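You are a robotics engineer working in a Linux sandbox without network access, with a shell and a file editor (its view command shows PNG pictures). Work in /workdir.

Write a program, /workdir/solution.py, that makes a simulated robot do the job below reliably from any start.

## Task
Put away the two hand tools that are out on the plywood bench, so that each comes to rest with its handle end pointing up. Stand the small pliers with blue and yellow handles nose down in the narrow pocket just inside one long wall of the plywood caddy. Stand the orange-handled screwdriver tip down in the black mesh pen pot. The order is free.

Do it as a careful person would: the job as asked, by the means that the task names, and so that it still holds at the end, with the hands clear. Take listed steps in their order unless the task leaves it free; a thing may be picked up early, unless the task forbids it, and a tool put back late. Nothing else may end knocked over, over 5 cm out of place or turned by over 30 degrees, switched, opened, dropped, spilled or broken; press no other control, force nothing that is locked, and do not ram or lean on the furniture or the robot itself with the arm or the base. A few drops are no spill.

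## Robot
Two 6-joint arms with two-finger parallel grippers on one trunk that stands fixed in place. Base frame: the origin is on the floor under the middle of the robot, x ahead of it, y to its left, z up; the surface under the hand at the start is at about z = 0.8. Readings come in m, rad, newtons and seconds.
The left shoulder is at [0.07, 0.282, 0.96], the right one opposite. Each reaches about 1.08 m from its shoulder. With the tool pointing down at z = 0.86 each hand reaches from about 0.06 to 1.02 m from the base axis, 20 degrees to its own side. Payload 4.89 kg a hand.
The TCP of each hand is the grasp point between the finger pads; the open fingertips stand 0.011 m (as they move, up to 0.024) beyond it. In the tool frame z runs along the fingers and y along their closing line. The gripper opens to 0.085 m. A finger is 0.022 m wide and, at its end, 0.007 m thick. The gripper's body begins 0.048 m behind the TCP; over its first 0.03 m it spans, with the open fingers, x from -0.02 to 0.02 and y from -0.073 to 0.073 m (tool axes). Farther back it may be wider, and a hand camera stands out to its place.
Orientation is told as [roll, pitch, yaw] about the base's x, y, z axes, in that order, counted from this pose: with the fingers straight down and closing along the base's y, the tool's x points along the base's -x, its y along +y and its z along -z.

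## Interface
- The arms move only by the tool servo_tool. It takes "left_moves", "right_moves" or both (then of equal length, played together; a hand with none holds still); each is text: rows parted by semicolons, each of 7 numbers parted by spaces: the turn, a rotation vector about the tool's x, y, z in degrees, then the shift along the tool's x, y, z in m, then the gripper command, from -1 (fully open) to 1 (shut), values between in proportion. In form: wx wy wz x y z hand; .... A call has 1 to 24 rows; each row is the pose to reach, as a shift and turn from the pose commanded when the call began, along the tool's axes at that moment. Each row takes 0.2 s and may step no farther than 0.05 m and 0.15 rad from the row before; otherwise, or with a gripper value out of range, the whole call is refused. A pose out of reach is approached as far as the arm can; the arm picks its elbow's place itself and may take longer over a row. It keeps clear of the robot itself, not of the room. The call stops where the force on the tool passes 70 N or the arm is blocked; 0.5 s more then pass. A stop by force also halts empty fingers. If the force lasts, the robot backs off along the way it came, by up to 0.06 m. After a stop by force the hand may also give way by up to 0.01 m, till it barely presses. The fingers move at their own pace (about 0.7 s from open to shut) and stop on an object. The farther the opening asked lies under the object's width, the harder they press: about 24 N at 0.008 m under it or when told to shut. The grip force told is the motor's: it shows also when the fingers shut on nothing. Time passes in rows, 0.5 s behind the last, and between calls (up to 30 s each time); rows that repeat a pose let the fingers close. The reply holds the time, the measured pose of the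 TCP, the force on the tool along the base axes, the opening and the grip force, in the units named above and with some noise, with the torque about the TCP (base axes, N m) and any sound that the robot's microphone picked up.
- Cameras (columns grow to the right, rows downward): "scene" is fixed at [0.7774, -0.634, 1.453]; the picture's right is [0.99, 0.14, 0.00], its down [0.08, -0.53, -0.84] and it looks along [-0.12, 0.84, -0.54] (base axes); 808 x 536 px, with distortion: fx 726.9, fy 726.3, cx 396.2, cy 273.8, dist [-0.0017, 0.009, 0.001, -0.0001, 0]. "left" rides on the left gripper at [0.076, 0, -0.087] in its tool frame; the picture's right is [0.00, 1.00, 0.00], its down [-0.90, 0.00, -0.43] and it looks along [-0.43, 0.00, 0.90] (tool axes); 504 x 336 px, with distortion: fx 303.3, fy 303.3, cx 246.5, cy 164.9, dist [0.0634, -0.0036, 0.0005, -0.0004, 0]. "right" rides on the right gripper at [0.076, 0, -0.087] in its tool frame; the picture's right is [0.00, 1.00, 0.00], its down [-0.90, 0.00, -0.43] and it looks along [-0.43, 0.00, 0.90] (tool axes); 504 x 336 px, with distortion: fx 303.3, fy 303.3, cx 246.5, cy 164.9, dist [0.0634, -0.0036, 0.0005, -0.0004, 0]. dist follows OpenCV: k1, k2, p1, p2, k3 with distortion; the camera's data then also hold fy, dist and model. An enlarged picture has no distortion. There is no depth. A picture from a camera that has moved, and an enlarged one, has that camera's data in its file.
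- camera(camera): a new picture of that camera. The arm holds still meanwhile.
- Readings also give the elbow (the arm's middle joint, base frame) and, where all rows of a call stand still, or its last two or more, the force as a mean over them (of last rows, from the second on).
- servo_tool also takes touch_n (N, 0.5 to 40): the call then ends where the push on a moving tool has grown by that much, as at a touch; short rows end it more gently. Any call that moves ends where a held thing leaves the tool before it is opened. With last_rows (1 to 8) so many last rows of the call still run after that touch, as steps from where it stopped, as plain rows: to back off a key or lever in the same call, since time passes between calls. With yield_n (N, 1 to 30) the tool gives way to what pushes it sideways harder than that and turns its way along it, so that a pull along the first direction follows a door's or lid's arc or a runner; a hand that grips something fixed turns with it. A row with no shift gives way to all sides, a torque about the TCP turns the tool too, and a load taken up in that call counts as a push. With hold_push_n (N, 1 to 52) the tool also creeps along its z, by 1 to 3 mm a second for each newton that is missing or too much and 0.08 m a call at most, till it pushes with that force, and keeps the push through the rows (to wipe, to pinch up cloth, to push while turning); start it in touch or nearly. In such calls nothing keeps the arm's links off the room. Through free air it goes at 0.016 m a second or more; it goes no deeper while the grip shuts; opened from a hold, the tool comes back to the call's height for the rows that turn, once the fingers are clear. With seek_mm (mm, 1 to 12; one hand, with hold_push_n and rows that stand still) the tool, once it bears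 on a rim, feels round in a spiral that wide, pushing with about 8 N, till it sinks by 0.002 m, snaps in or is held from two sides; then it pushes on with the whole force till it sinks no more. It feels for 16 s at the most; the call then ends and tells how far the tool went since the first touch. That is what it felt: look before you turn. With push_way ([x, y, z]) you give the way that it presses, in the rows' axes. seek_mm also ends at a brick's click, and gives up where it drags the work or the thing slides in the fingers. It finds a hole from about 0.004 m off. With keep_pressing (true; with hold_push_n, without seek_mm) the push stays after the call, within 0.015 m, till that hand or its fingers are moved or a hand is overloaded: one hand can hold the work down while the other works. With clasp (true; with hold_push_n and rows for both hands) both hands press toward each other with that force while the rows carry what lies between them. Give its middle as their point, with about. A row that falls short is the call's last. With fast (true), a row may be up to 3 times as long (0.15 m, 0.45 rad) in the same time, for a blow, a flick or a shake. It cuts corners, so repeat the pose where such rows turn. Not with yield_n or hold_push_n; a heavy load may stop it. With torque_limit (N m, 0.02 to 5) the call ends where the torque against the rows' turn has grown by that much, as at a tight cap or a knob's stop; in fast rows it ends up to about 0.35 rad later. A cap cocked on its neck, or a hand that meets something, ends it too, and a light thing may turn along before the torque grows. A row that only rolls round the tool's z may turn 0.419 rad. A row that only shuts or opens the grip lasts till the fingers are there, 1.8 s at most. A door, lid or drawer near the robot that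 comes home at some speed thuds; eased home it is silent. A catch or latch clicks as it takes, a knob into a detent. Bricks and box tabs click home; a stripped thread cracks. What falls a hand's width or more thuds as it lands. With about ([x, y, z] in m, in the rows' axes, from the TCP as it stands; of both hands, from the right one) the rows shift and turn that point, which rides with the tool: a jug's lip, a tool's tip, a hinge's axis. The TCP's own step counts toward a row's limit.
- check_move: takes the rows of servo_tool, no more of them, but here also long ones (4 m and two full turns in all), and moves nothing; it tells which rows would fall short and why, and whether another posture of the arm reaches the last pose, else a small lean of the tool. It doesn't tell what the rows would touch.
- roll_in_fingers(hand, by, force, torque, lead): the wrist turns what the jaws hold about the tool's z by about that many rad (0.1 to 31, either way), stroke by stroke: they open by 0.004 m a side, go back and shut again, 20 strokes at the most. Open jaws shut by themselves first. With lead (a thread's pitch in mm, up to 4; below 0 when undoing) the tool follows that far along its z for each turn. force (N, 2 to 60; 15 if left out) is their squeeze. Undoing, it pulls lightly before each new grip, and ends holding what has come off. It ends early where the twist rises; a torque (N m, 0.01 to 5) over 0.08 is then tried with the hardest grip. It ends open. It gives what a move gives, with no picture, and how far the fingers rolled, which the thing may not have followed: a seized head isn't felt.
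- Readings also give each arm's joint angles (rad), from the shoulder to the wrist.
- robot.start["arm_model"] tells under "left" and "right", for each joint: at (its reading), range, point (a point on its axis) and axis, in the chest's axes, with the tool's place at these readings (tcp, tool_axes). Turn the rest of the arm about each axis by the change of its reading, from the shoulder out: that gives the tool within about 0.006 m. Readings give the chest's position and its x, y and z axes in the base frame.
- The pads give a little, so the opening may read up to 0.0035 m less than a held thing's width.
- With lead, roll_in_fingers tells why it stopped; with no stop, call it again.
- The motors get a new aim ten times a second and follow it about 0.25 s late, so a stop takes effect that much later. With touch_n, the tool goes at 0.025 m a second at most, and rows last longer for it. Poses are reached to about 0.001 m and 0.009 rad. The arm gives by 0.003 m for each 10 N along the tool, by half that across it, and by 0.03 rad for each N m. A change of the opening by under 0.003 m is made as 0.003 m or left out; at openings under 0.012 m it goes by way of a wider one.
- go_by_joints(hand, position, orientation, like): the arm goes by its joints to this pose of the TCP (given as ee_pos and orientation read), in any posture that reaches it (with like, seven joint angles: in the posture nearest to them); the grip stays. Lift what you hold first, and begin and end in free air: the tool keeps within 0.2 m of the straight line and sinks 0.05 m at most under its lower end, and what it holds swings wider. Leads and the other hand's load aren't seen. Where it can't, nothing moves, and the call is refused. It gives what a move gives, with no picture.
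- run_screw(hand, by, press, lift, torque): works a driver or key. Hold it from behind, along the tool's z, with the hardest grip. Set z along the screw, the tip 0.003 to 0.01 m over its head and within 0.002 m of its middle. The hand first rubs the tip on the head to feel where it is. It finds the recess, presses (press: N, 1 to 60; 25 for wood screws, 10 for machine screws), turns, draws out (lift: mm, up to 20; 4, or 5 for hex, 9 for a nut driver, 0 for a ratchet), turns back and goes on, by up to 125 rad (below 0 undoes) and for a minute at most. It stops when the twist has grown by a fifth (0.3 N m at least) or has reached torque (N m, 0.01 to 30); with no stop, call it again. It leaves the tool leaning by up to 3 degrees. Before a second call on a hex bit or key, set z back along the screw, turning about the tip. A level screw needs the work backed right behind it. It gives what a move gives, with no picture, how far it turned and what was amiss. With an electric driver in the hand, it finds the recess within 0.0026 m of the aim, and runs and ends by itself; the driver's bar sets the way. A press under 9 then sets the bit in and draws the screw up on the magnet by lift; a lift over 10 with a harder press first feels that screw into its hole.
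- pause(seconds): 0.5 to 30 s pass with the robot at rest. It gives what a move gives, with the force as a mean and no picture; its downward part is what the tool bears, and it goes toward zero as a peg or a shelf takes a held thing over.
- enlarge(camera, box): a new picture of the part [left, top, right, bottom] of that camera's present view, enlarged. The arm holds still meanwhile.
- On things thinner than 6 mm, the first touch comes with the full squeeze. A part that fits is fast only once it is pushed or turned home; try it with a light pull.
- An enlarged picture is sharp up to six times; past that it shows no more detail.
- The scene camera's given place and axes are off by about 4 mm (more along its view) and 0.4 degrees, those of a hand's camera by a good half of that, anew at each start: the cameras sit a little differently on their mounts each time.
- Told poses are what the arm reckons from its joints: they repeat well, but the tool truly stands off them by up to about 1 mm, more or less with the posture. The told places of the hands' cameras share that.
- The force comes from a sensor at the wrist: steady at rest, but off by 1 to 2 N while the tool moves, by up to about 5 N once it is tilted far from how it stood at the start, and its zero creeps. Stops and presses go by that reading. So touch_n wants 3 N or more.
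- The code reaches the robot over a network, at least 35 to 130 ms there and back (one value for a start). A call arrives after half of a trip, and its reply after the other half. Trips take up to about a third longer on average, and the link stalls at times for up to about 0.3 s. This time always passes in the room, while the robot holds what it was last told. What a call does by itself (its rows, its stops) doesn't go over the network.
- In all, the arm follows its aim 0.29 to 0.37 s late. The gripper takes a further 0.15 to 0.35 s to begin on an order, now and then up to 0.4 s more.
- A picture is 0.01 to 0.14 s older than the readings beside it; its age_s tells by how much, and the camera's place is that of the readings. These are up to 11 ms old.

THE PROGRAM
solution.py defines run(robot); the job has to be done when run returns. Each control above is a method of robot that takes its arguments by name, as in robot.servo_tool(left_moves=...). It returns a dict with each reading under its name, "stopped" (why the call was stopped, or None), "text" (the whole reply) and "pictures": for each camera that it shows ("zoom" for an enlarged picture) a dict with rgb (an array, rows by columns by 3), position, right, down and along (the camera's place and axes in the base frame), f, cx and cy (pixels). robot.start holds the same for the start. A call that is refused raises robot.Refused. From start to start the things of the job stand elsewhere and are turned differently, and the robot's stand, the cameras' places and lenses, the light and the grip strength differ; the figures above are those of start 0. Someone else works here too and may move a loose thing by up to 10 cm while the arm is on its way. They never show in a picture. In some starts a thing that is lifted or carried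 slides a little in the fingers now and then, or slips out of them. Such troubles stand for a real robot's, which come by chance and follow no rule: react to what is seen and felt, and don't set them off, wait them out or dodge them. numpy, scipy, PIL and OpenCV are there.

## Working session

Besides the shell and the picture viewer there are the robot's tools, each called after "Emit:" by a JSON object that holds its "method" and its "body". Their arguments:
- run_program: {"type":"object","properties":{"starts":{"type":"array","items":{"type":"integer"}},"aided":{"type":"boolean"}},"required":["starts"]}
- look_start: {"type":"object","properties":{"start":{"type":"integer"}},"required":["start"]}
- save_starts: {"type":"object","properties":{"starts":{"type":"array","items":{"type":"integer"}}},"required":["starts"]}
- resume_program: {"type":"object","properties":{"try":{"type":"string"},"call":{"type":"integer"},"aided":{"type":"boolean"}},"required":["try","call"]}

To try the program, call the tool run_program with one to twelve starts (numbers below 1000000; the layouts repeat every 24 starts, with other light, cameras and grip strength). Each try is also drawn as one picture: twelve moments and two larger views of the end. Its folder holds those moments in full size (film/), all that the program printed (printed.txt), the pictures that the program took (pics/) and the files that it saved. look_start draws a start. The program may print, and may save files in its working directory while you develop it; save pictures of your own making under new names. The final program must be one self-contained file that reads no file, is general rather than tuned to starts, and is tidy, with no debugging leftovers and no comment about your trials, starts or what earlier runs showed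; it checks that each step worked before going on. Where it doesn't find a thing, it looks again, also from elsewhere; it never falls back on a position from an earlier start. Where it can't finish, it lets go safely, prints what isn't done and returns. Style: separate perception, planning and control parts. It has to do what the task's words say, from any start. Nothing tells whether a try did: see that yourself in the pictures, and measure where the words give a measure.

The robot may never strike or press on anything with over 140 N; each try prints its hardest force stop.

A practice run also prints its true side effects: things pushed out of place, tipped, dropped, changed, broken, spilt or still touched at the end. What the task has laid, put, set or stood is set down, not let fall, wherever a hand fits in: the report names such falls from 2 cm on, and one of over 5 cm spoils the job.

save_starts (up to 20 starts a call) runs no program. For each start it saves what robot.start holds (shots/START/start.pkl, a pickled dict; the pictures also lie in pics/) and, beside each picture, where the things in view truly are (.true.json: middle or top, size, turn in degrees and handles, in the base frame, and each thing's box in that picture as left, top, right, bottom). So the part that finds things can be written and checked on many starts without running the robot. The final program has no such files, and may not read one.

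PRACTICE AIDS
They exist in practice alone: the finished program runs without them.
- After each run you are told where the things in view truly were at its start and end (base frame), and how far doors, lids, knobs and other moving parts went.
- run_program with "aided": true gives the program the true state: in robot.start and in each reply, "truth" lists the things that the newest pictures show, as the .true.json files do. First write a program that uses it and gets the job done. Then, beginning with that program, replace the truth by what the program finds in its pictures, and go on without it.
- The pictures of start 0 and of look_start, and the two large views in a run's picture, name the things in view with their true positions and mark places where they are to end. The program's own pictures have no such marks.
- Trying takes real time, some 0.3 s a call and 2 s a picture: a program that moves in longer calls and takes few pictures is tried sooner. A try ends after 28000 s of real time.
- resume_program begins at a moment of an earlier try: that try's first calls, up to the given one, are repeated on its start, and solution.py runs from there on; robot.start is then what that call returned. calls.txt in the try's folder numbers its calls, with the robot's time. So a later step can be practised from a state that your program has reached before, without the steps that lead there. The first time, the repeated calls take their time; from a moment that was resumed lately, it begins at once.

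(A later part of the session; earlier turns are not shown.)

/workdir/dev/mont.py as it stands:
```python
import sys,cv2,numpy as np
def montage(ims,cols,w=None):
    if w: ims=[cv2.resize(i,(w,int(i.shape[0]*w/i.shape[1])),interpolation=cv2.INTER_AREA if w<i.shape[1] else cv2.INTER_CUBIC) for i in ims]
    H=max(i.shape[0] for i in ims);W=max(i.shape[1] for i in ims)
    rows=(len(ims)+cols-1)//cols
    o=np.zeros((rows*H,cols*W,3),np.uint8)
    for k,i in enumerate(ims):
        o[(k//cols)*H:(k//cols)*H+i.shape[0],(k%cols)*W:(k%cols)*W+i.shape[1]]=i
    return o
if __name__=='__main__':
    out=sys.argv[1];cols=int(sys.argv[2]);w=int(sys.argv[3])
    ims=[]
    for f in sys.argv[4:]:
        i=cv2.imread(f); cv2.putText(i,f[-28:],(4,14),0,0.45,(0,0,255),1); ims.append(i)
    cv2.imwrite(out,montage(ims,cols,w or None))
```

View /workdir/dev/m1.png

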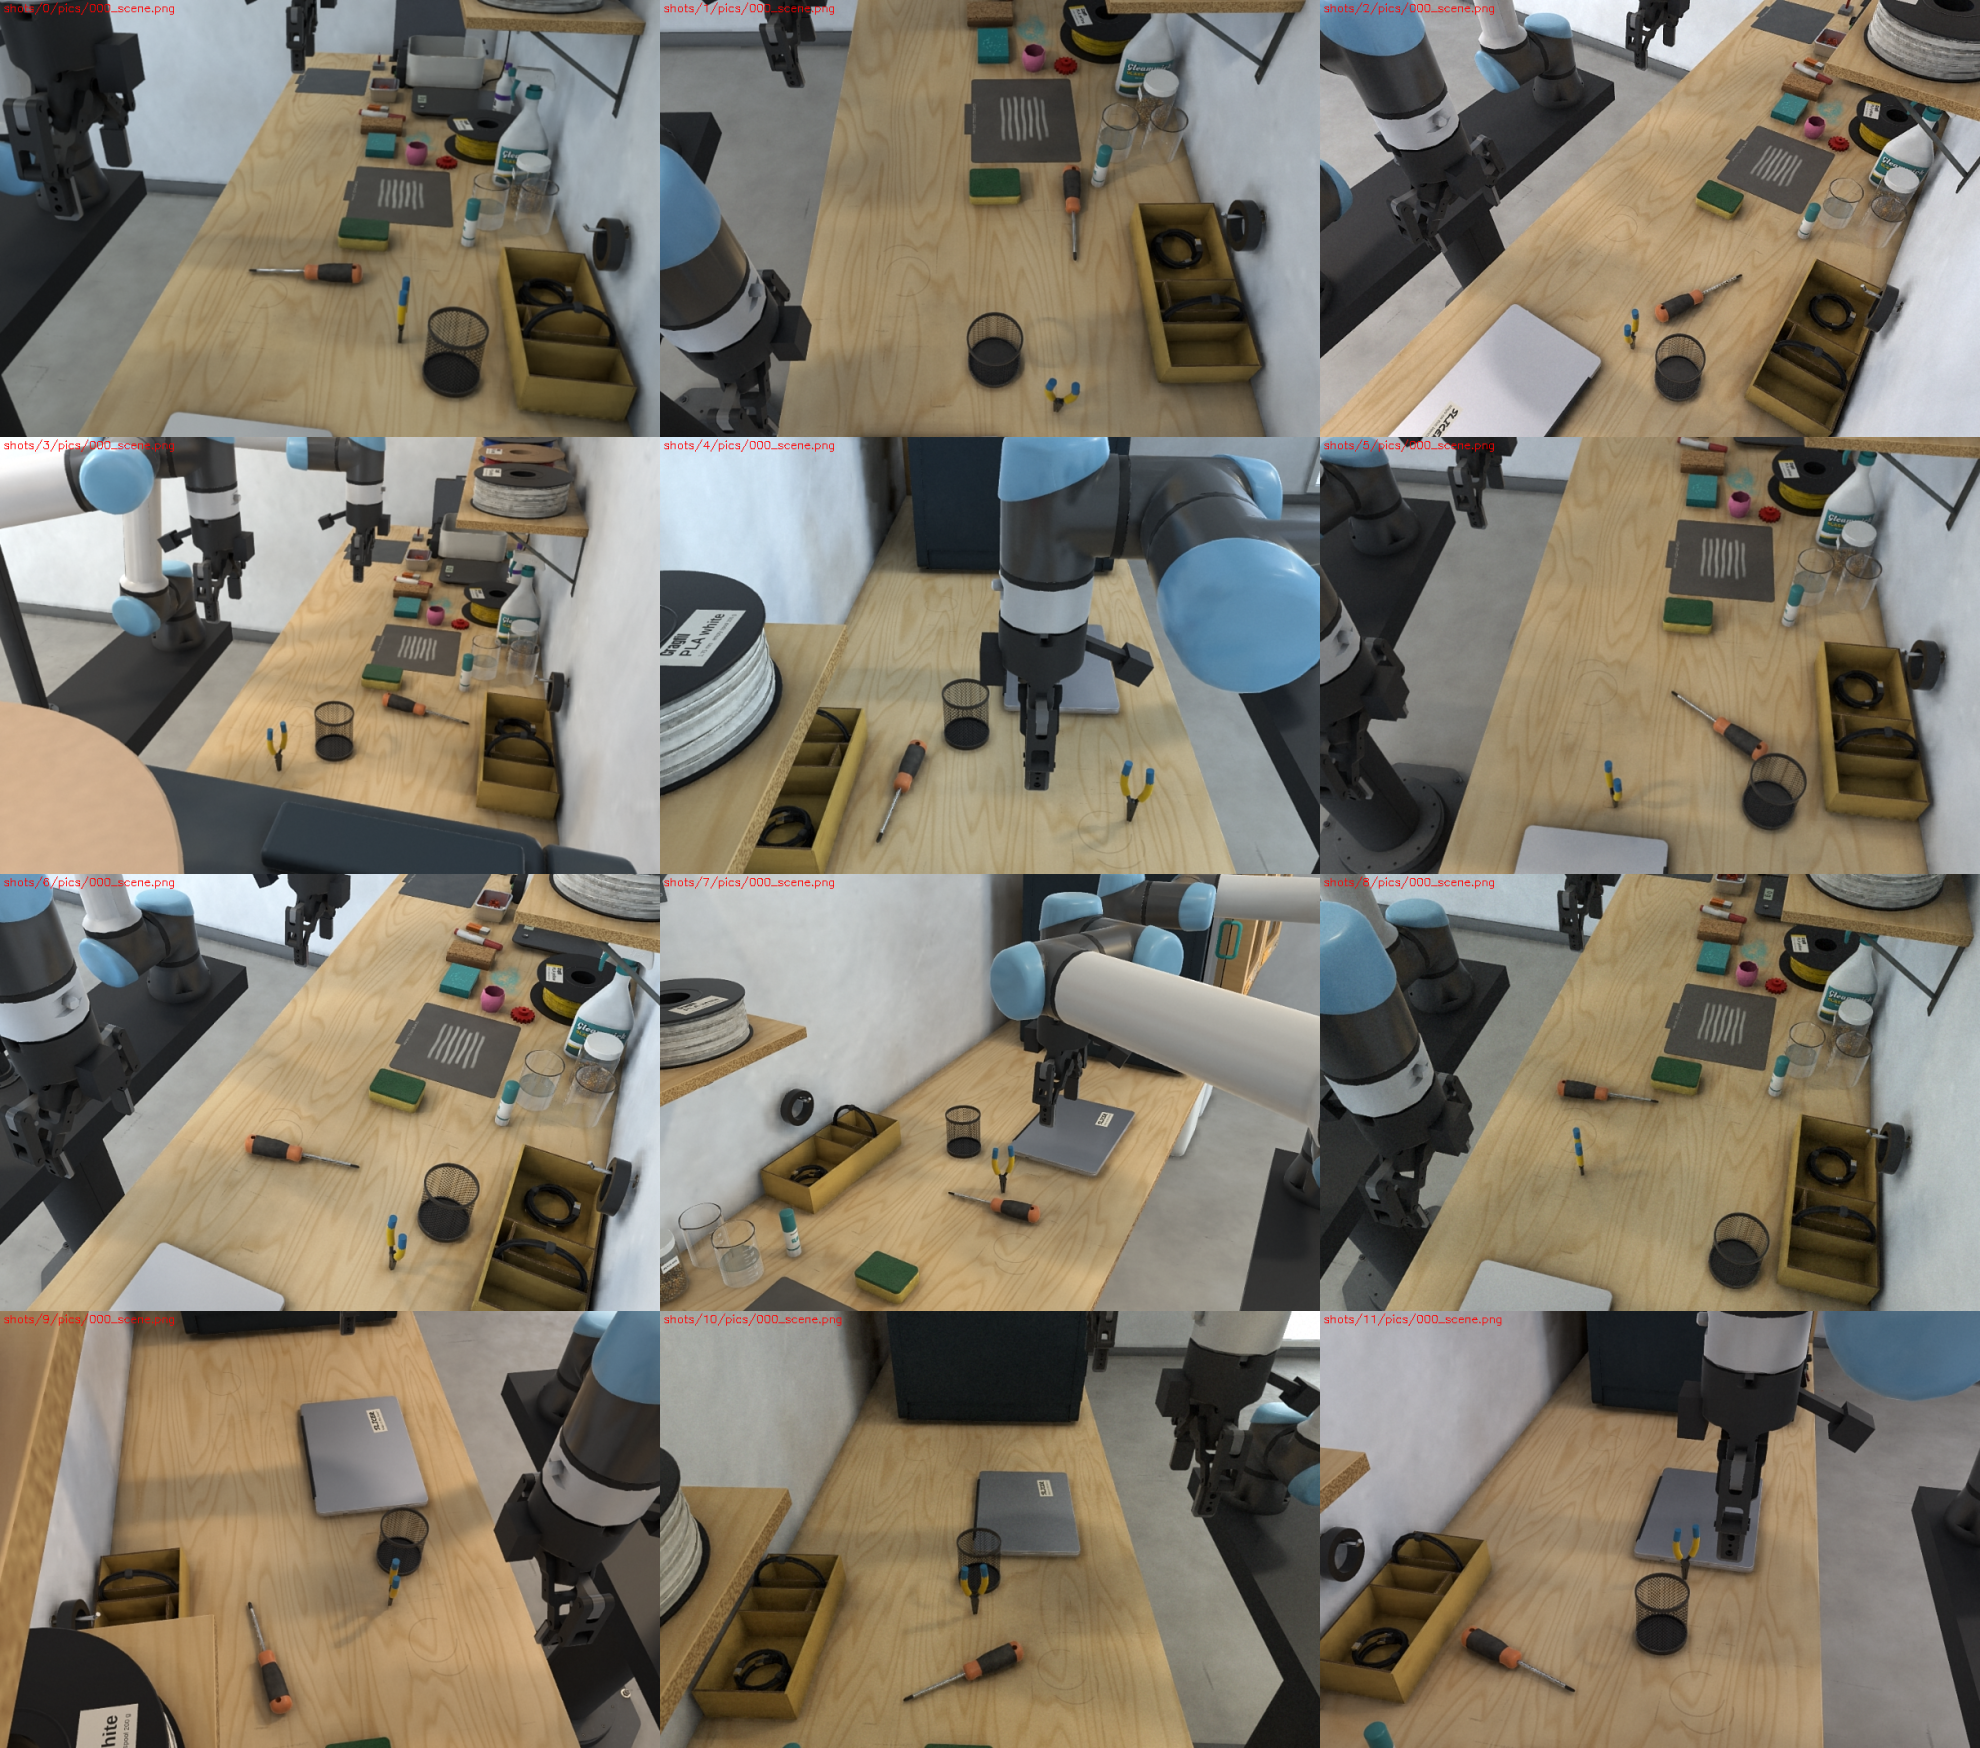

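View /workdir/dev/m2.png

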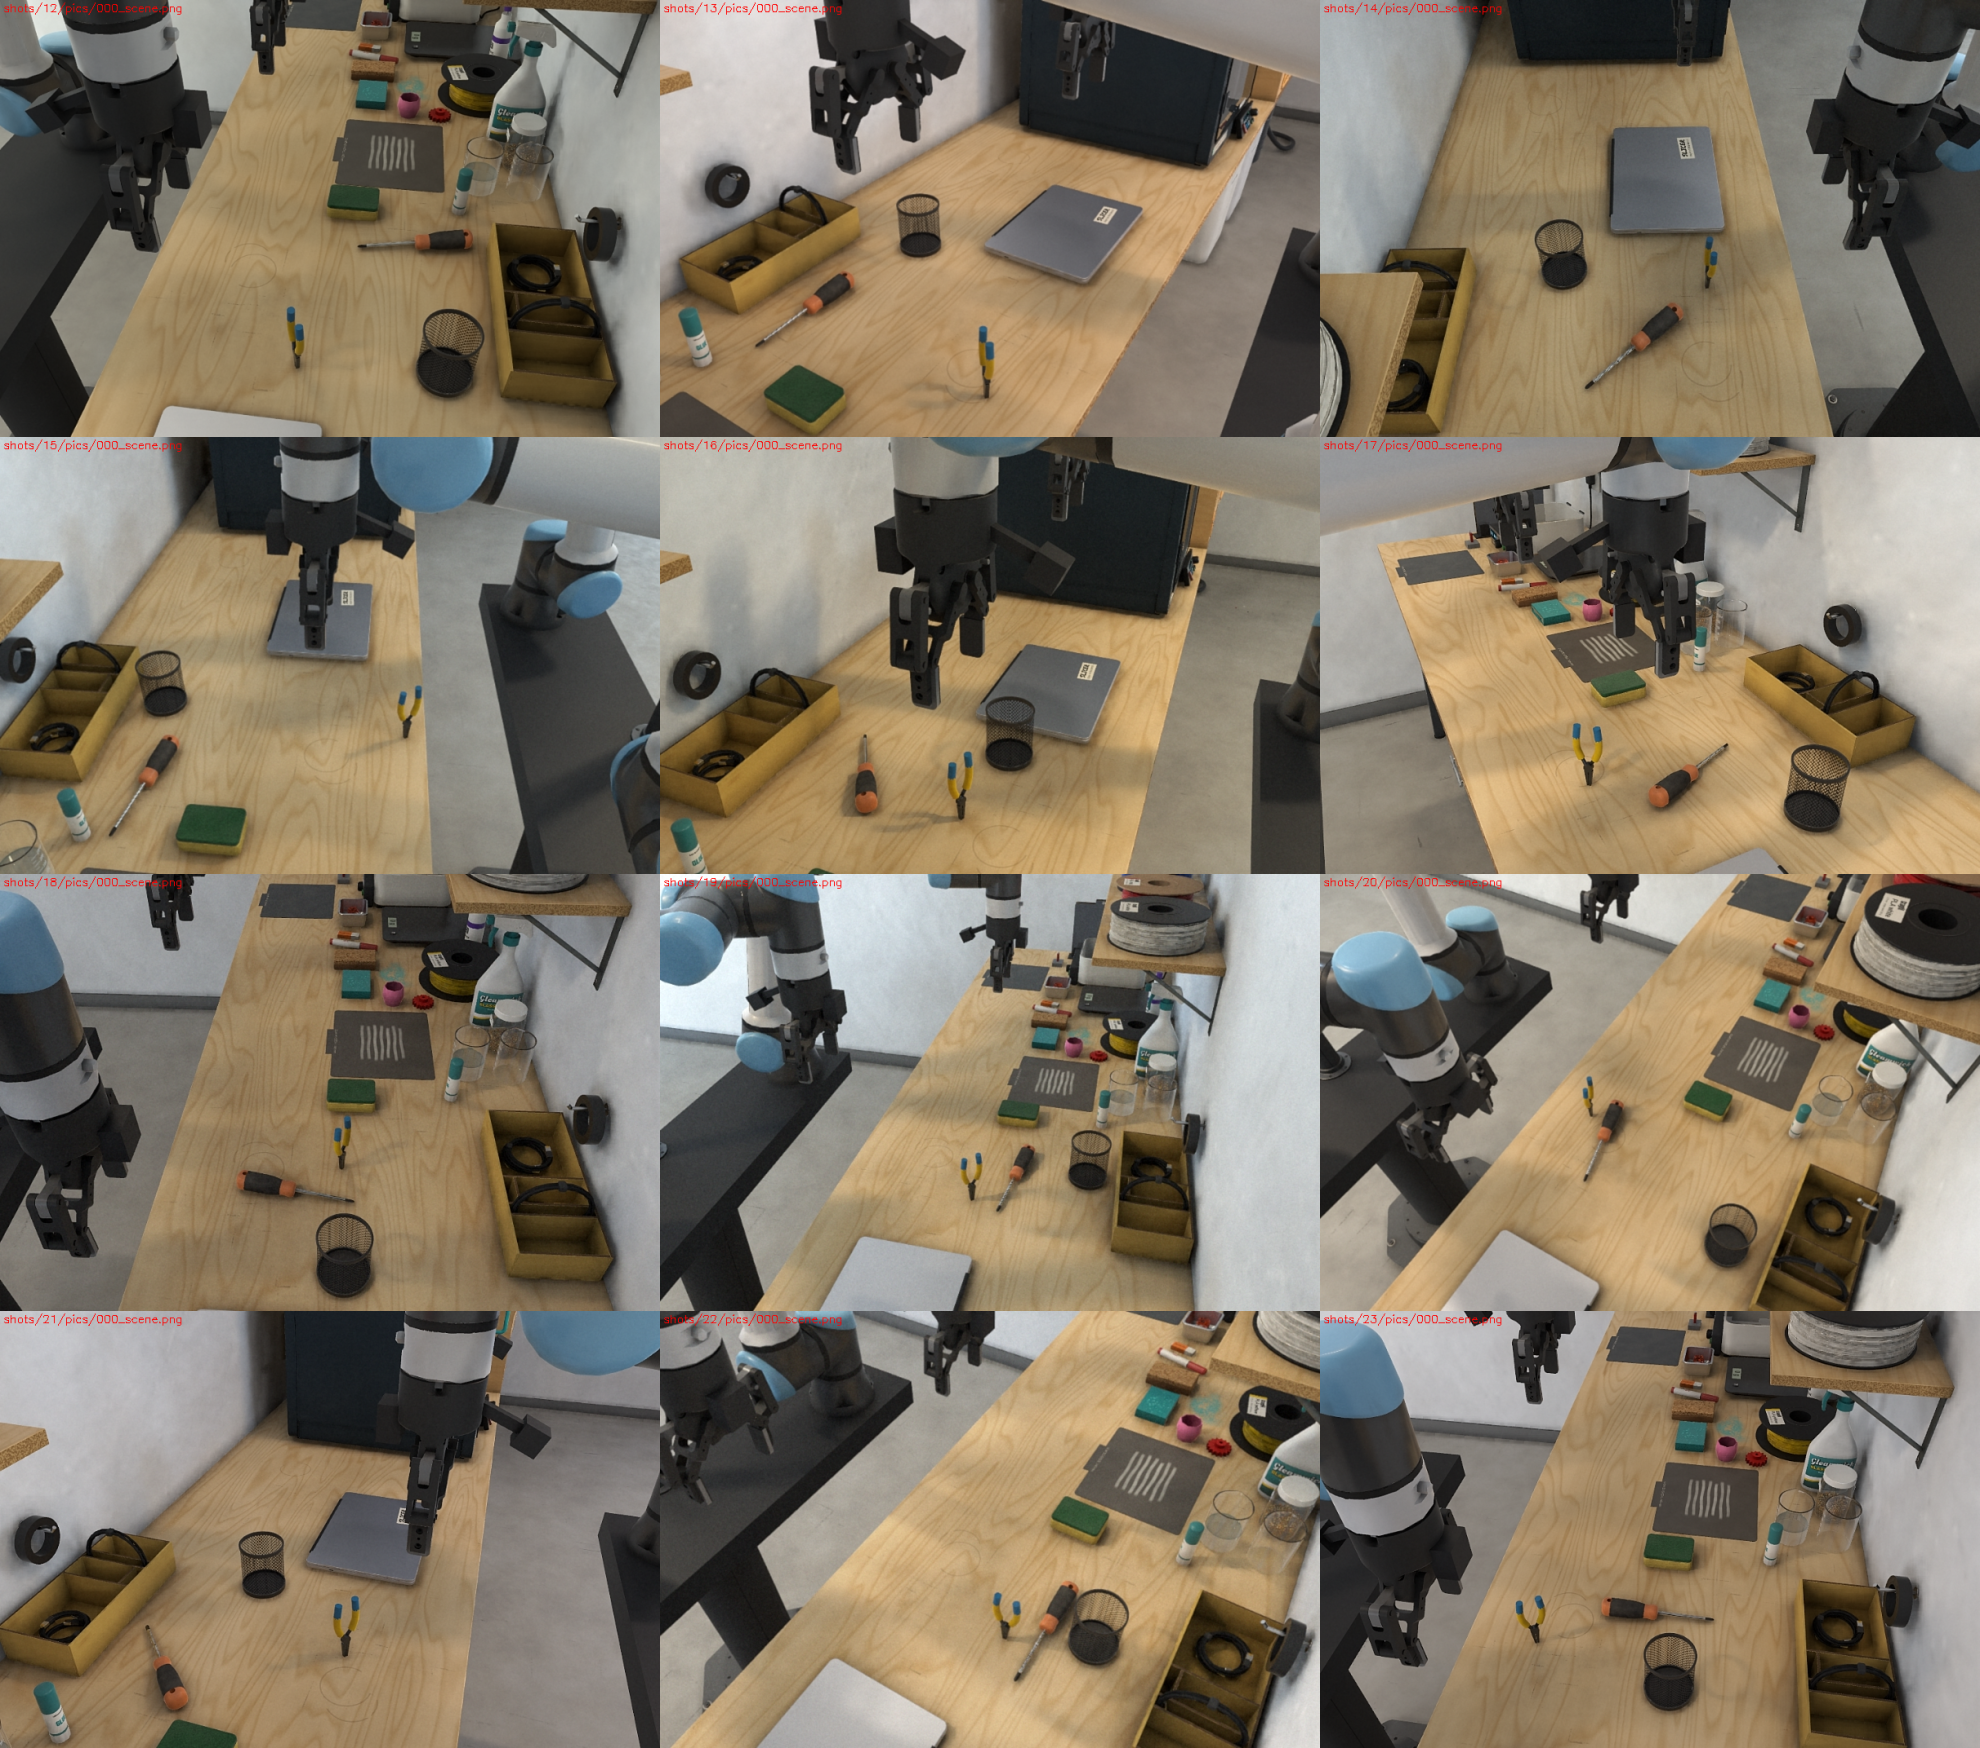

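```bash
cd /workdir; cat > dev/base.py <<'E'
import numpy as np, cv2, pickle
from scipy.spatial.transform import Rotation as Rot, Slerp
R0=np.diag([-1.,1.,-1.])
def unit(v): v=np.asarray(v,float); return v/np.linalg.norm(v)
def pose(R,p):
    T=np.eye(4);T[:3,:3]=R;T[:3,3]=p;return T
def rpy2R(o): return Rot.from_euler('xyz',o).as_matrix()@R0
def R2rpy(R): return Rot.from_matrix(R@R0).as_euler('xyz')
def tcp(r,h): return pose(rpy2R(r[h+'_orientation']),r[h+'_ee_pos'])
def frame(z,y):
    z=unit(z);y=unit(np.asarray(y,float)-z*(z@np.asarray(y,float)));return np.c_[np.cross(y,z),y,z]
def interp(A,B,n):
    rv=Rot.from_matrix(A[:3,:3].T@B[:3,:3]).as_rotvec()
    return [pose(A[:3,:3]@Rot.from_rotvec(rv*k/n).as_matrix(),A[:3,3]+(B[:3,3]-A[:3,3])*k/n) for k in range(1,n+1)]
class Hand:
    def __init__(s,robot,h):
        s.robot=robot;s.h=h;s.r=robot.start;s.g=-1
    @property
    def T(s): return tcp(s.r,s.h)
    def rows(s,Ts,**kw):
        A=np.linalg.inv(s.T);out=[]
        for T in Ts:
            D=A@T
            out.append(' '.join('%.5f'%v for v in [*np.degrees(Rot.from_matrix(D[:3,:3]).as_rotvec()),*D[:3,3],s.g]))
        s.r=s.robot.servo_tool(**{s.h+'_moves':';'.join(out)},**kw)
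        return s.r
    def go(s,B,step=0.04,turn=0.13,**kw):
        while True:
            A=s.T
            n=int(np.ceil(max(np.linalg.norm(A[:3,3]-B[:3,3])/step,Rot.from_matrix(A[:3,:3].T@B[:3,:3]).magnitude()/turn,1)))
            P=interp(A,B,n)
            r=s.rows(P[:24],**kw)
            if n<=24 or r['stopped']: break
        e=np.linalg.inv(s.T)@B
        print('go',s.h,np.round(B[:3,3],3),'err',np.round(e[:3,3],4),round(Rot.from_matrix(e[:3,:3]).magnitude(),4),r['stopped'],r[s.h+'_joint angles'],r[s.h+'_contact_force'],'t',r['t'])
        return r
    def grip(s,g,n=1):
        s.g=g;r=s.rows([s.T]*n)
        print('grip',g,r[s.h+'_opening'],r[s.h+'_grip_force'],r[s.h+'_contact_force'],r[s.h+'_torque'])
        return r
def project(c,P):
    P=np.atleast_2d(P)-c['position']
    x=P@c['right'];y=P@c['down'];z=P@c['along']
    x=x/z;y=y/z
    if 'dist' in c:
        k1,k2,p1,p2,k3=c['dist'];r2=x*x+y*y;g=1+k1*r2+k2*r2*r2+k3*r2**3
        x,y=x*g+2*p1*x*y+p2*(r2+2*x*x),y*g+p1*(r2+2*y*y)+2*p2*x*y
    return np.c_[c['f']*x+c['cx'],c.get('fy',c['f'])*y+c['cy']]
def thing(r,n):
    t=r['truth']
    if isinstance(t,dict): t=t['things']
    for a in t:
        if a['name']==n: return a
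KEEP={}
def keep(name,r):
    KEEP[name]={k:v for k,v in r.items()}
    pickle.dump(KEEP[name],open(name+'.pkl','wb'))
def tilt_frame(az,tilt,flip=False):
    d=np.array([np.cos(az),np.sin(az),0]);y=np.array([-d[1],d[0],0])
    return frame(d*np.sin(tilt)+np.array([0,0,-np.cos(tilt)]),-y if flip else y)
E
cat > dev/ex1.py <<'E'
def zoom(robot,cam,pic,P,half,name):
    u,v=project(pic,P)[0]
    r=robot.enlarge(camera=cam,box=[int(u-half*1.5),int(v-half),int(u+half*1.5),int(v+half)])
    keep(name,r)
    return r
def run(robot):
    print(robot.start['truth'])
    L=Hand(robot,'left')
    pocket=np.array([0.917,0.018,0.86])
    sc=robot.start['pictures']['scene']
    zoom(robot,'scene',sc,pocket,70,'sc_pocket')
    pl=np.array(thing(robot.start,'small pliers')['centre'])
    zoom(robot,'scene',sc,pl,50,'sc_pl')
    r=L.go(pose(R0,[0.83,0.10,1.08]))
    print(r['text']); print(r.keys()); print(r['pictures'].keys())
    r=L.go(pose(R0,[0.87,0.06,1.03]))
    r=robot.camera(camera='left');keep('a',r)
    print(r['text'])
    r=zoom(robot,'left',r['pictures']['left'],pocket,40,'az')
    print({k:v for k,v in r['pictures']['zoom'].items() if k!='rgb'},r['pictures']['zoom']['rgb'].shape)
    print(robot.check_move(left_moves='0 0 0 -0.1 0 0 -1;0 0 0 -0.2 0 0 -1')['text'])
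    r=L.go(pose(R0,[0.8,0.06,1.08]))
    r=L.go(pose(tilt_frame(np.radians(-90),0),[0.8,0.06,1.08]))
    r=L.go(pose(tilt_frame(np.radians(0),0.6,True),[0.88,0.018,1.0]))
    r=robot.camera(camera='left');keep('b',r)
    zoom(robot,'left',r['pictures']['left'],pocket,60,'bz')
    r=robot.camera(camera='scene');keep('c',r)
E
cat dev/base.py dev/ex1.py > solution.py
python3 - <<'E'
import pickle,numpy as np
from scipy.spatial.transform import Rotation as Rot
d=pickle.load(open('shots/2/start.pkl','rb'))
print(d['arm_model'])
E
```

```text
{'left': {'at': [0.14015, -0.0274, 0.0, 1.50866, 1.48196, 1.5708, 0.13998], 'range': [[-2.96706, 2.96706], [-1.65806, 1.95477], [0.0, 0.0], [0.03491, 2.86234], [-1.15192, 4.76475], [-2.96706, 2.96706], [-3.05433, 3.05433]], 'point': [[0.06, 0.42, 0.0], [0.0407, 0.2834, 0.0], [0.0407, 0.2834, 0.0], [0.0475, 0.4147, 0.4248], [0.4341, 0.3601, 0.4599], [0.4164, 0.2344, 0.4599], [0.5155, 0.2204, 0.3599]], 'axis': [[0.0, 0.0, -1.0], [0.1397, 0.9902, 0.0], [0.0, 0.0, 0.0], [0.1397, 0.9902, 0.0], [-0.1397, -0.9902, 0.0], [0.9902, -0.1397, 0.0007], [-0.0007, 0.0001, 1.0]], 'slides': [False, False, False, False, False, False, False], 'tcp': [0.5156, 0.2204, 0.2179], 'tool_axes': [[-1.0, 0.0003, -0.0007], [0.0003, 1.0, -0.0001], [0.0007, -0.0001, -1.0]]}, 'right': {'at': [0.12043, -0.04939, 0.0, 1.5694, 1.51983, 1.57062, 0.12043], 'range': [[-2.96706, 2.96706], [-1.65806, 1.95477], [0.0, 0.0], [0.03491, 2.86234], [-1.15192, 4.76475], [-2.96706, 2.96706], [-3.05433, 3.05433]], 'point': [[0.06, -0.42, 0.0], [0.0434, -0.283, 0.0], [0.0434, -0.283, 0.0], [0.0383, -0.4156, 0.4245], [0.427, -0.3686, 0.4444], [0.4117, -0.2425, 0.4444], [0.511, -0.2304, 0.3444]], 'axis': [[0.0, 0.0, 1.0], [-0.1201, 0.9928, 0.0], [0.0, 0.0, 0.0], [-0.1201, 0.9928, 0.0], [0.1201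, -0.9928, 0.0], [-0.9928, -0.1201, 0.0001], [-0.0001, 0.0002, -1.0]], 'slides': [False, False, False, False, False, False, False], 'tcp': [0.511, -0.2304, 0.2023], 'tool_axes': [[-1.0, 0.0001, 0.0001], [0.0001, 1.0, 0.0002], [-0.0001, 0.0002, -1.0]]}}
```

Emit:
{"method": "run_program", "body": {"starts": [2], "aided": true}}

```text
start 2: the program ran to its end; ended at 12 s after 13 calls; force stops 0; side effects: none; picture: runs/004_start2/film.png
truly, at the start (base frame, m): small pliers middle [0.689, -0.119, 0.856], turned 101.0 degrees; front pocket of the caddy top [0.917, 0.018, 0.804], turned -90.0 degrees; cross screwdriver middle [0.745, 0.036, 0.815], turned 63.0 degrees; pen pot middle [0.791, -0.134, 0.849], turned 97.0 degrees; pliers handle middle [0.694, -0.141, 0.872], turned to 0.0 degrees (shut 0.0, open 28.0); laptop lid middle [0.554, -0.337, 0.813], turned to -0.0 degrees (shut 0.0, open 125.0); laptop middle [0.554, -0.337, 0.805], turned -90.0 degrees; sponge middle [0.66, 0.28, 0.816]; full white filament spool middle [0.92, 0.37, 1.273], turned -90.0 degrees
truly, at the end (base frame, m): small pliers middle [0.689, -0.119, 0.856], turned 101.0 degrees; front pocket of the caddy top [0.917, 0.018, 0.804], turned -90.0 degrees; cross screwdriver middle [0.745, 0.036, 0.815], turned 63.0 degrees; pen pot middle [0.791, -0.134, 0.849], turned 97.0 degrees; roll of black tape middle [1.029, 0.084, 0.961], turned -90.0 degrees; coiled usb lead middle [0.973, -0.02, 0.866], turned 0.0 degrees; plywood caddy middle [0.974, 0.05, 0.833], turned -90.0 degrees; short coiled lead middle [0.978, 0.132, 0.826], turned -20.0 degrees; short coiled lead middle [0.974, 0.138, 0.811], turned -90.0 degrees; pliers handle middle [0.694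, -0.141, 0.872], turned to 0.0 degrees (shut 0.0, open 28.0); glue stick middle [0.86, 0.3, 0.848], turned -90.0 degrees; laptop lid middle [0.554, -0.337, 0.813], turned to -0.0 degrees (shut 0.0, open 125.0); laptop middle [0.554, -0.337, 0.805], turned -90.0 degrees; sponge middle [0.66, 0.28, 0.816]; beaker of water middle [0.9, 0.385, 0.847], turned -90.0 degrees; lab beaker middle [0.99, 0.38, 0.847], turned -90.0 degrees
truly, parts that move: pliers handle turns from 0 (shut) to 28 (open) degrees: 0 at the start, 0 to 0 on the way, 0 at the end; laptop lid turns from 0 (shut) to 125 (open) degrees: -0 at the start, -0 to -0 on the way, -0 at the end
ame': 'full white filament spool', 'centre': [0.92, 0.37, 1.273], 'size': [0.2, 0.2, 0.066], 'yaw': -90.0, 'tilt': 0, 'foot_top_z': [1.24, 1.306]}]
go left [0.83 0.1  1.08] err [-0.0008  0.0005  0.0008] 0.0 None [0.232, 0.965, 0.0, 0.293, 1.258, 1.571, 0.232] [-1.0, 0.4, 0.2] t 2.8
t: 2.8
left_ee_pos: [0.8292, 0.0995, 1.0808]
left_orientation: [0.0, 0.0, 0.0]
left_contact_force: [-1.0, 0.4, 0.2]
left_torque: [-0.08, -0.15, -0.01]
left_opening: 0.0853
left_grip_force: 0.1
left_joint angles: [0.232, 0.965, 0.0, 0.293, 1.258, 1.571, 0.232]
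left_elbow: [0.3979, 0.333, 1.2021]
right_ee_pos: [0.5108, -0.2305, 1.1625]
right_orientation: [0.0, 0.0, 0.0]
right_contact_force: [-0.7, 0.5, -0.6]
right_torque: [-0.08, -0.12, -0.01]
right_opening: 0.0853
right_grip_force: 0.1
right_joint angles: [0.12, -0.051, 0.0, 1.569, 1.52, 1.571, 0.12]
right_elbow: [0.0379, -0.416, 1.384]
left joints allow a turn about the tool's z of: [3.142, -2.793]
chest position: [0.0001, -0.0001, 0.9601]
chest axes: [[1.0, -0.0001, -0.0001], [0.0001, 1.0, 0.0001], [0.0001, -0.0001, 1.0]]
dict_keys(['stopped', 'text', 't', 'left_ee_pos', 'left_orientation', 'left_contact_force', 'left_torque', 'left_opening', 'left_grip_force', 'left_joint angles', 'left_elbow', 'right_ee_pos', 'right_orientation', 'right_contact_force', 'right_torque', 'right_opening', 'right_grip_force', 'right_joint angles', 'right_elbow', "left joints allow a turn about the tool's z of", 'chest position', 'chest axes', 'truth', 'pictures'])
dict_keys([])
go left [0.87 0.06 1.03] err [-0.0246 -0.0242  0.0291] 0.003 None [0.246, 1.121, 0.0, 0.042, 1.166, 1.571, 0.246] [-0.2, -0.2, 0.2] t 3.7
taken
{'position': array([0.77  , 0.0851, 1.1451]), 'right': array([ 1.2e-03,  1.0e+00, -8.0e-04]), 'down': array([ 9.014e-01, -8.000e-04,  4.329e-01]), 'along': array([ 0.4329, -0.0013, -0.9014]), 'f': 1260.2, 'cx': 513.1, 'cy': 132.3, 'age_s': 0.022} (332, 504, 3)
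left hand would fall short: row 1, 2 (row 1: joint 3 at its end (1 is at the shoulder); short by 0.099 m and 0.0 rad; no clear posture reaches the last pose from here)
go left [0.8  0.06 1.08] err [ 0.0002  0.     -0.0003] 0.003 None [0.29, 0.892, 0.0, 0.436, 1.332, 1.571, 0.288] [-0.2, 0.3, -0.3] t 5.1
go left [0.8  0.06 1.08] err [0.0003 0.0002 0.0002] 0.0048 None [0.288, 0.897, 0.0, 0.424, 1.321, 1.567, -1.281] [0.2, 0.3, -0.3] t 8.4
go left [0.88  0.018 1.   ] err [ 0.0001  0.0006 -0.0007] 0.003 None [0.361, 0.843, 0.0, 0.981, 2.393, 1.772, -2.843] [0.1, 0.6, -0.2] t 11.8
```

```bash
cd /workdir; ls -R runs/004_start2; cat runs/004_start2/calls.txt; head -c 3000 runs/004_start2/printed.txt; python3 dev/mont.py dev/m1.png 3 0 runs/004_start2/pics/0{0[1-9],1*}*.png
```

```text
runs/004_start2:
a.pkl
az.pkl
b.pkl
bz.pkl
c.pkl
calls.txt
film
film.png
pics
printed.txt
sc_pl.pkl
sc_pocket.pkl
solution.py

runs/004_start2/film:
00_0s.png
01_0s.png
02_5s.png
03_5s.png
04_5s.png
05_12s.png
06_12s.png
07_12s.png
08_12s.png
09_12s.png
10_12s.png
11_12s.png

runs/004_start2/pics:
000_left.json
000_left.png
000_right.json
000_right.png
000_scene.json
000_scene.png
001_zoom.json
001_zoom.png
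002_zoom.json
002_zoom.png
005_left.json
005_left.png
006_zoom.json
006_zoom.png
013_left.json
013_left.png
014_zoom.json
014_zoom.png
015_scene.json
015_scene.png
1 0.1 s enlarge
2 0.2 s enlarge
3 2.8 s servo_tool
4 3.7 s servo_tool
5 3.8 s camera
6 3.9 s enlarge
7 3.9 s check_move
8 5.1 s servo_tool
9 8.4 s servo_tool
10 11.8 s servo_tool
11 11.9 s camera
12 11.9 s enlarge
13 12.0 s camera
[{'name': 'small pliers', 'centre': [0.689, -0.119, 0.856], 'size': [0.033, 0.012, 0.113], 'yaw': 101.0, 'tilt': 0, 'foot_top_z': [0.8, 0.913]}, {'name': 'front pocket of the caddy', 'top': [0.917, 0.018, 0.804], 'size': [0.05, 0.016], 'yaw': -90.0}, {'name': 'cross screwdriver', 'centre': [0.745, 0.036, 0.815], 'size': [0.204, 0.034, 0.031], 'yaw': 63.0, 'tilt': 0, 'foot_top_z': [0.8, 0.831], 'handles': [[0.719, -0.014, 0.815]]}, {'name': 'pen pot', 'centre': [0.791, -0.134, 0.849], 'size': [0.08, 0.08, 0.098], 'yaw': 97.0, 'tilt': 0, 'foot_top_z': [0.8, 0.898]}, {'name': 'pliers handle', 'centre': [0.694, -0.141, 0.872], 'moves': 'turns', 'axis': [0.98, 0.19, 0.0], 'pivot': [0.691, -0.128, 0.836], 'now': 0.0, 'shut_open': [0.0, 28.0]}, {'name': 'laptop lid', 'centre': [0.554, -0.337, 0.813], 'handles': [[0.445, -0.337, 0.813]], 'moves': 'turns', 'axis': [0.0, 1.0, 0.0], 'pivot': [0.662, -0.337, 0.812], 'now': -0.0, 'shut_open': [0.0, 125.0]}, {'name': 'laptop', 'centre': [0.554, -0.337, 0.805], 'size': [0.31, 0.218, 0.01], 'yaw': -90.0, 'tilt': 0, 'foot_top_z': [0.8, 0.81]}, {'name': 'sponge', 'centre': [0.66, 0.28, 0.816], 'corners': [[0.705, 0.25, 0.829], [0.705, 0.31, 0.803], [0.615, 0.31, 0.803], [0.615, 0.25, 0.803]], 'top_z': 0.832}, {'name': 'full white filament spool', 'centre': [0.92, 0.37, 1.273], 'size': [0.2, 0.2, 0.066], 'yaw': -90.0, 'tilt': 0, 'foot_top_z': [1.24, 1.306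]}]
go left [0.83 0.1  1.08] err [-0.0008  0.0005  0.0008] 0.0 None [0.232, 0.965, 0.0, 0.293, 1.258, 1.571, 0.232] [-1.0, 0.4, 0.2] t 2.8
t: 2.8
left_ee_pos: [0.8292, 0.0995, 1.0808]
left_orientation: [0.0, 0.0, 0.0]
left_contact_force: [-1.0, 0.4, 0.2]
left_torque: [-0.08, -0.15, -0.01]
left_opening: 0.0853
left_grip_force: 0.1
left_joint angles: [0.232, 0.965, 0.0, 0.293, 1.258, 1.571, 0.232]
left_elbow: [0.3979, 0.333, 1.2021]
right_ee_pos: [0.5108, -0.2305, 1.1625]
right_orientation: [0.0, 0.0, 0.0]
right_contact_force: [-0.7, 0.5, -0.6]
right_torque: [-0.08, -0.12, -0.01]
right_opening: 0.0853
right_grip_force: 0.1
right_joint angles: [0.12, -0.051, 0.0, 1.569, 1.52, 1.571, 0.12]
right_elbow: [0.0379, -0.416, 1.384]
left joints allow a turn about the tool's z of: [3.142, -2.793]
chest position: [0.0001, -0.0001, 0.9601]
chest axes: [[1.0, -0.0001, -0.0001], [0.0001, 1.0, 0.0001], [0.0001, -0.0001, 1.0]]
dict_keys(['stopped', 'text', 't', 'left_ee_pos', 'left_orientation', 'left_contact_force', 'left_torque', 'left_opening', 'left_grip_force', 'left_joint angles', 'left_elbow', 'right_ee_pos', 'right_orientation', 'right_contact_force', 'right_torque', 'right_opening', 'right_grip_force', 'right_joint angles', 'right_elbow', "left joints allow a turn about the tool's z of", 'chest position', 'chest axes', 'truth', 'pictures'])
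dict_keys([])
go left [0.87 0.06 1.03] err [-0.0246 -0.0242  0.0291] 0.003 None [0.246, 1.121, 0.0, 0.042, 1.166, 1.571, 0.246] [-0.2, -0.2, 0.2] t 3.7
taken
{'position': array([0.77  , 0.0851, 1.1451]), 'right': array([ 1.2e-03,  1.0e+0
```

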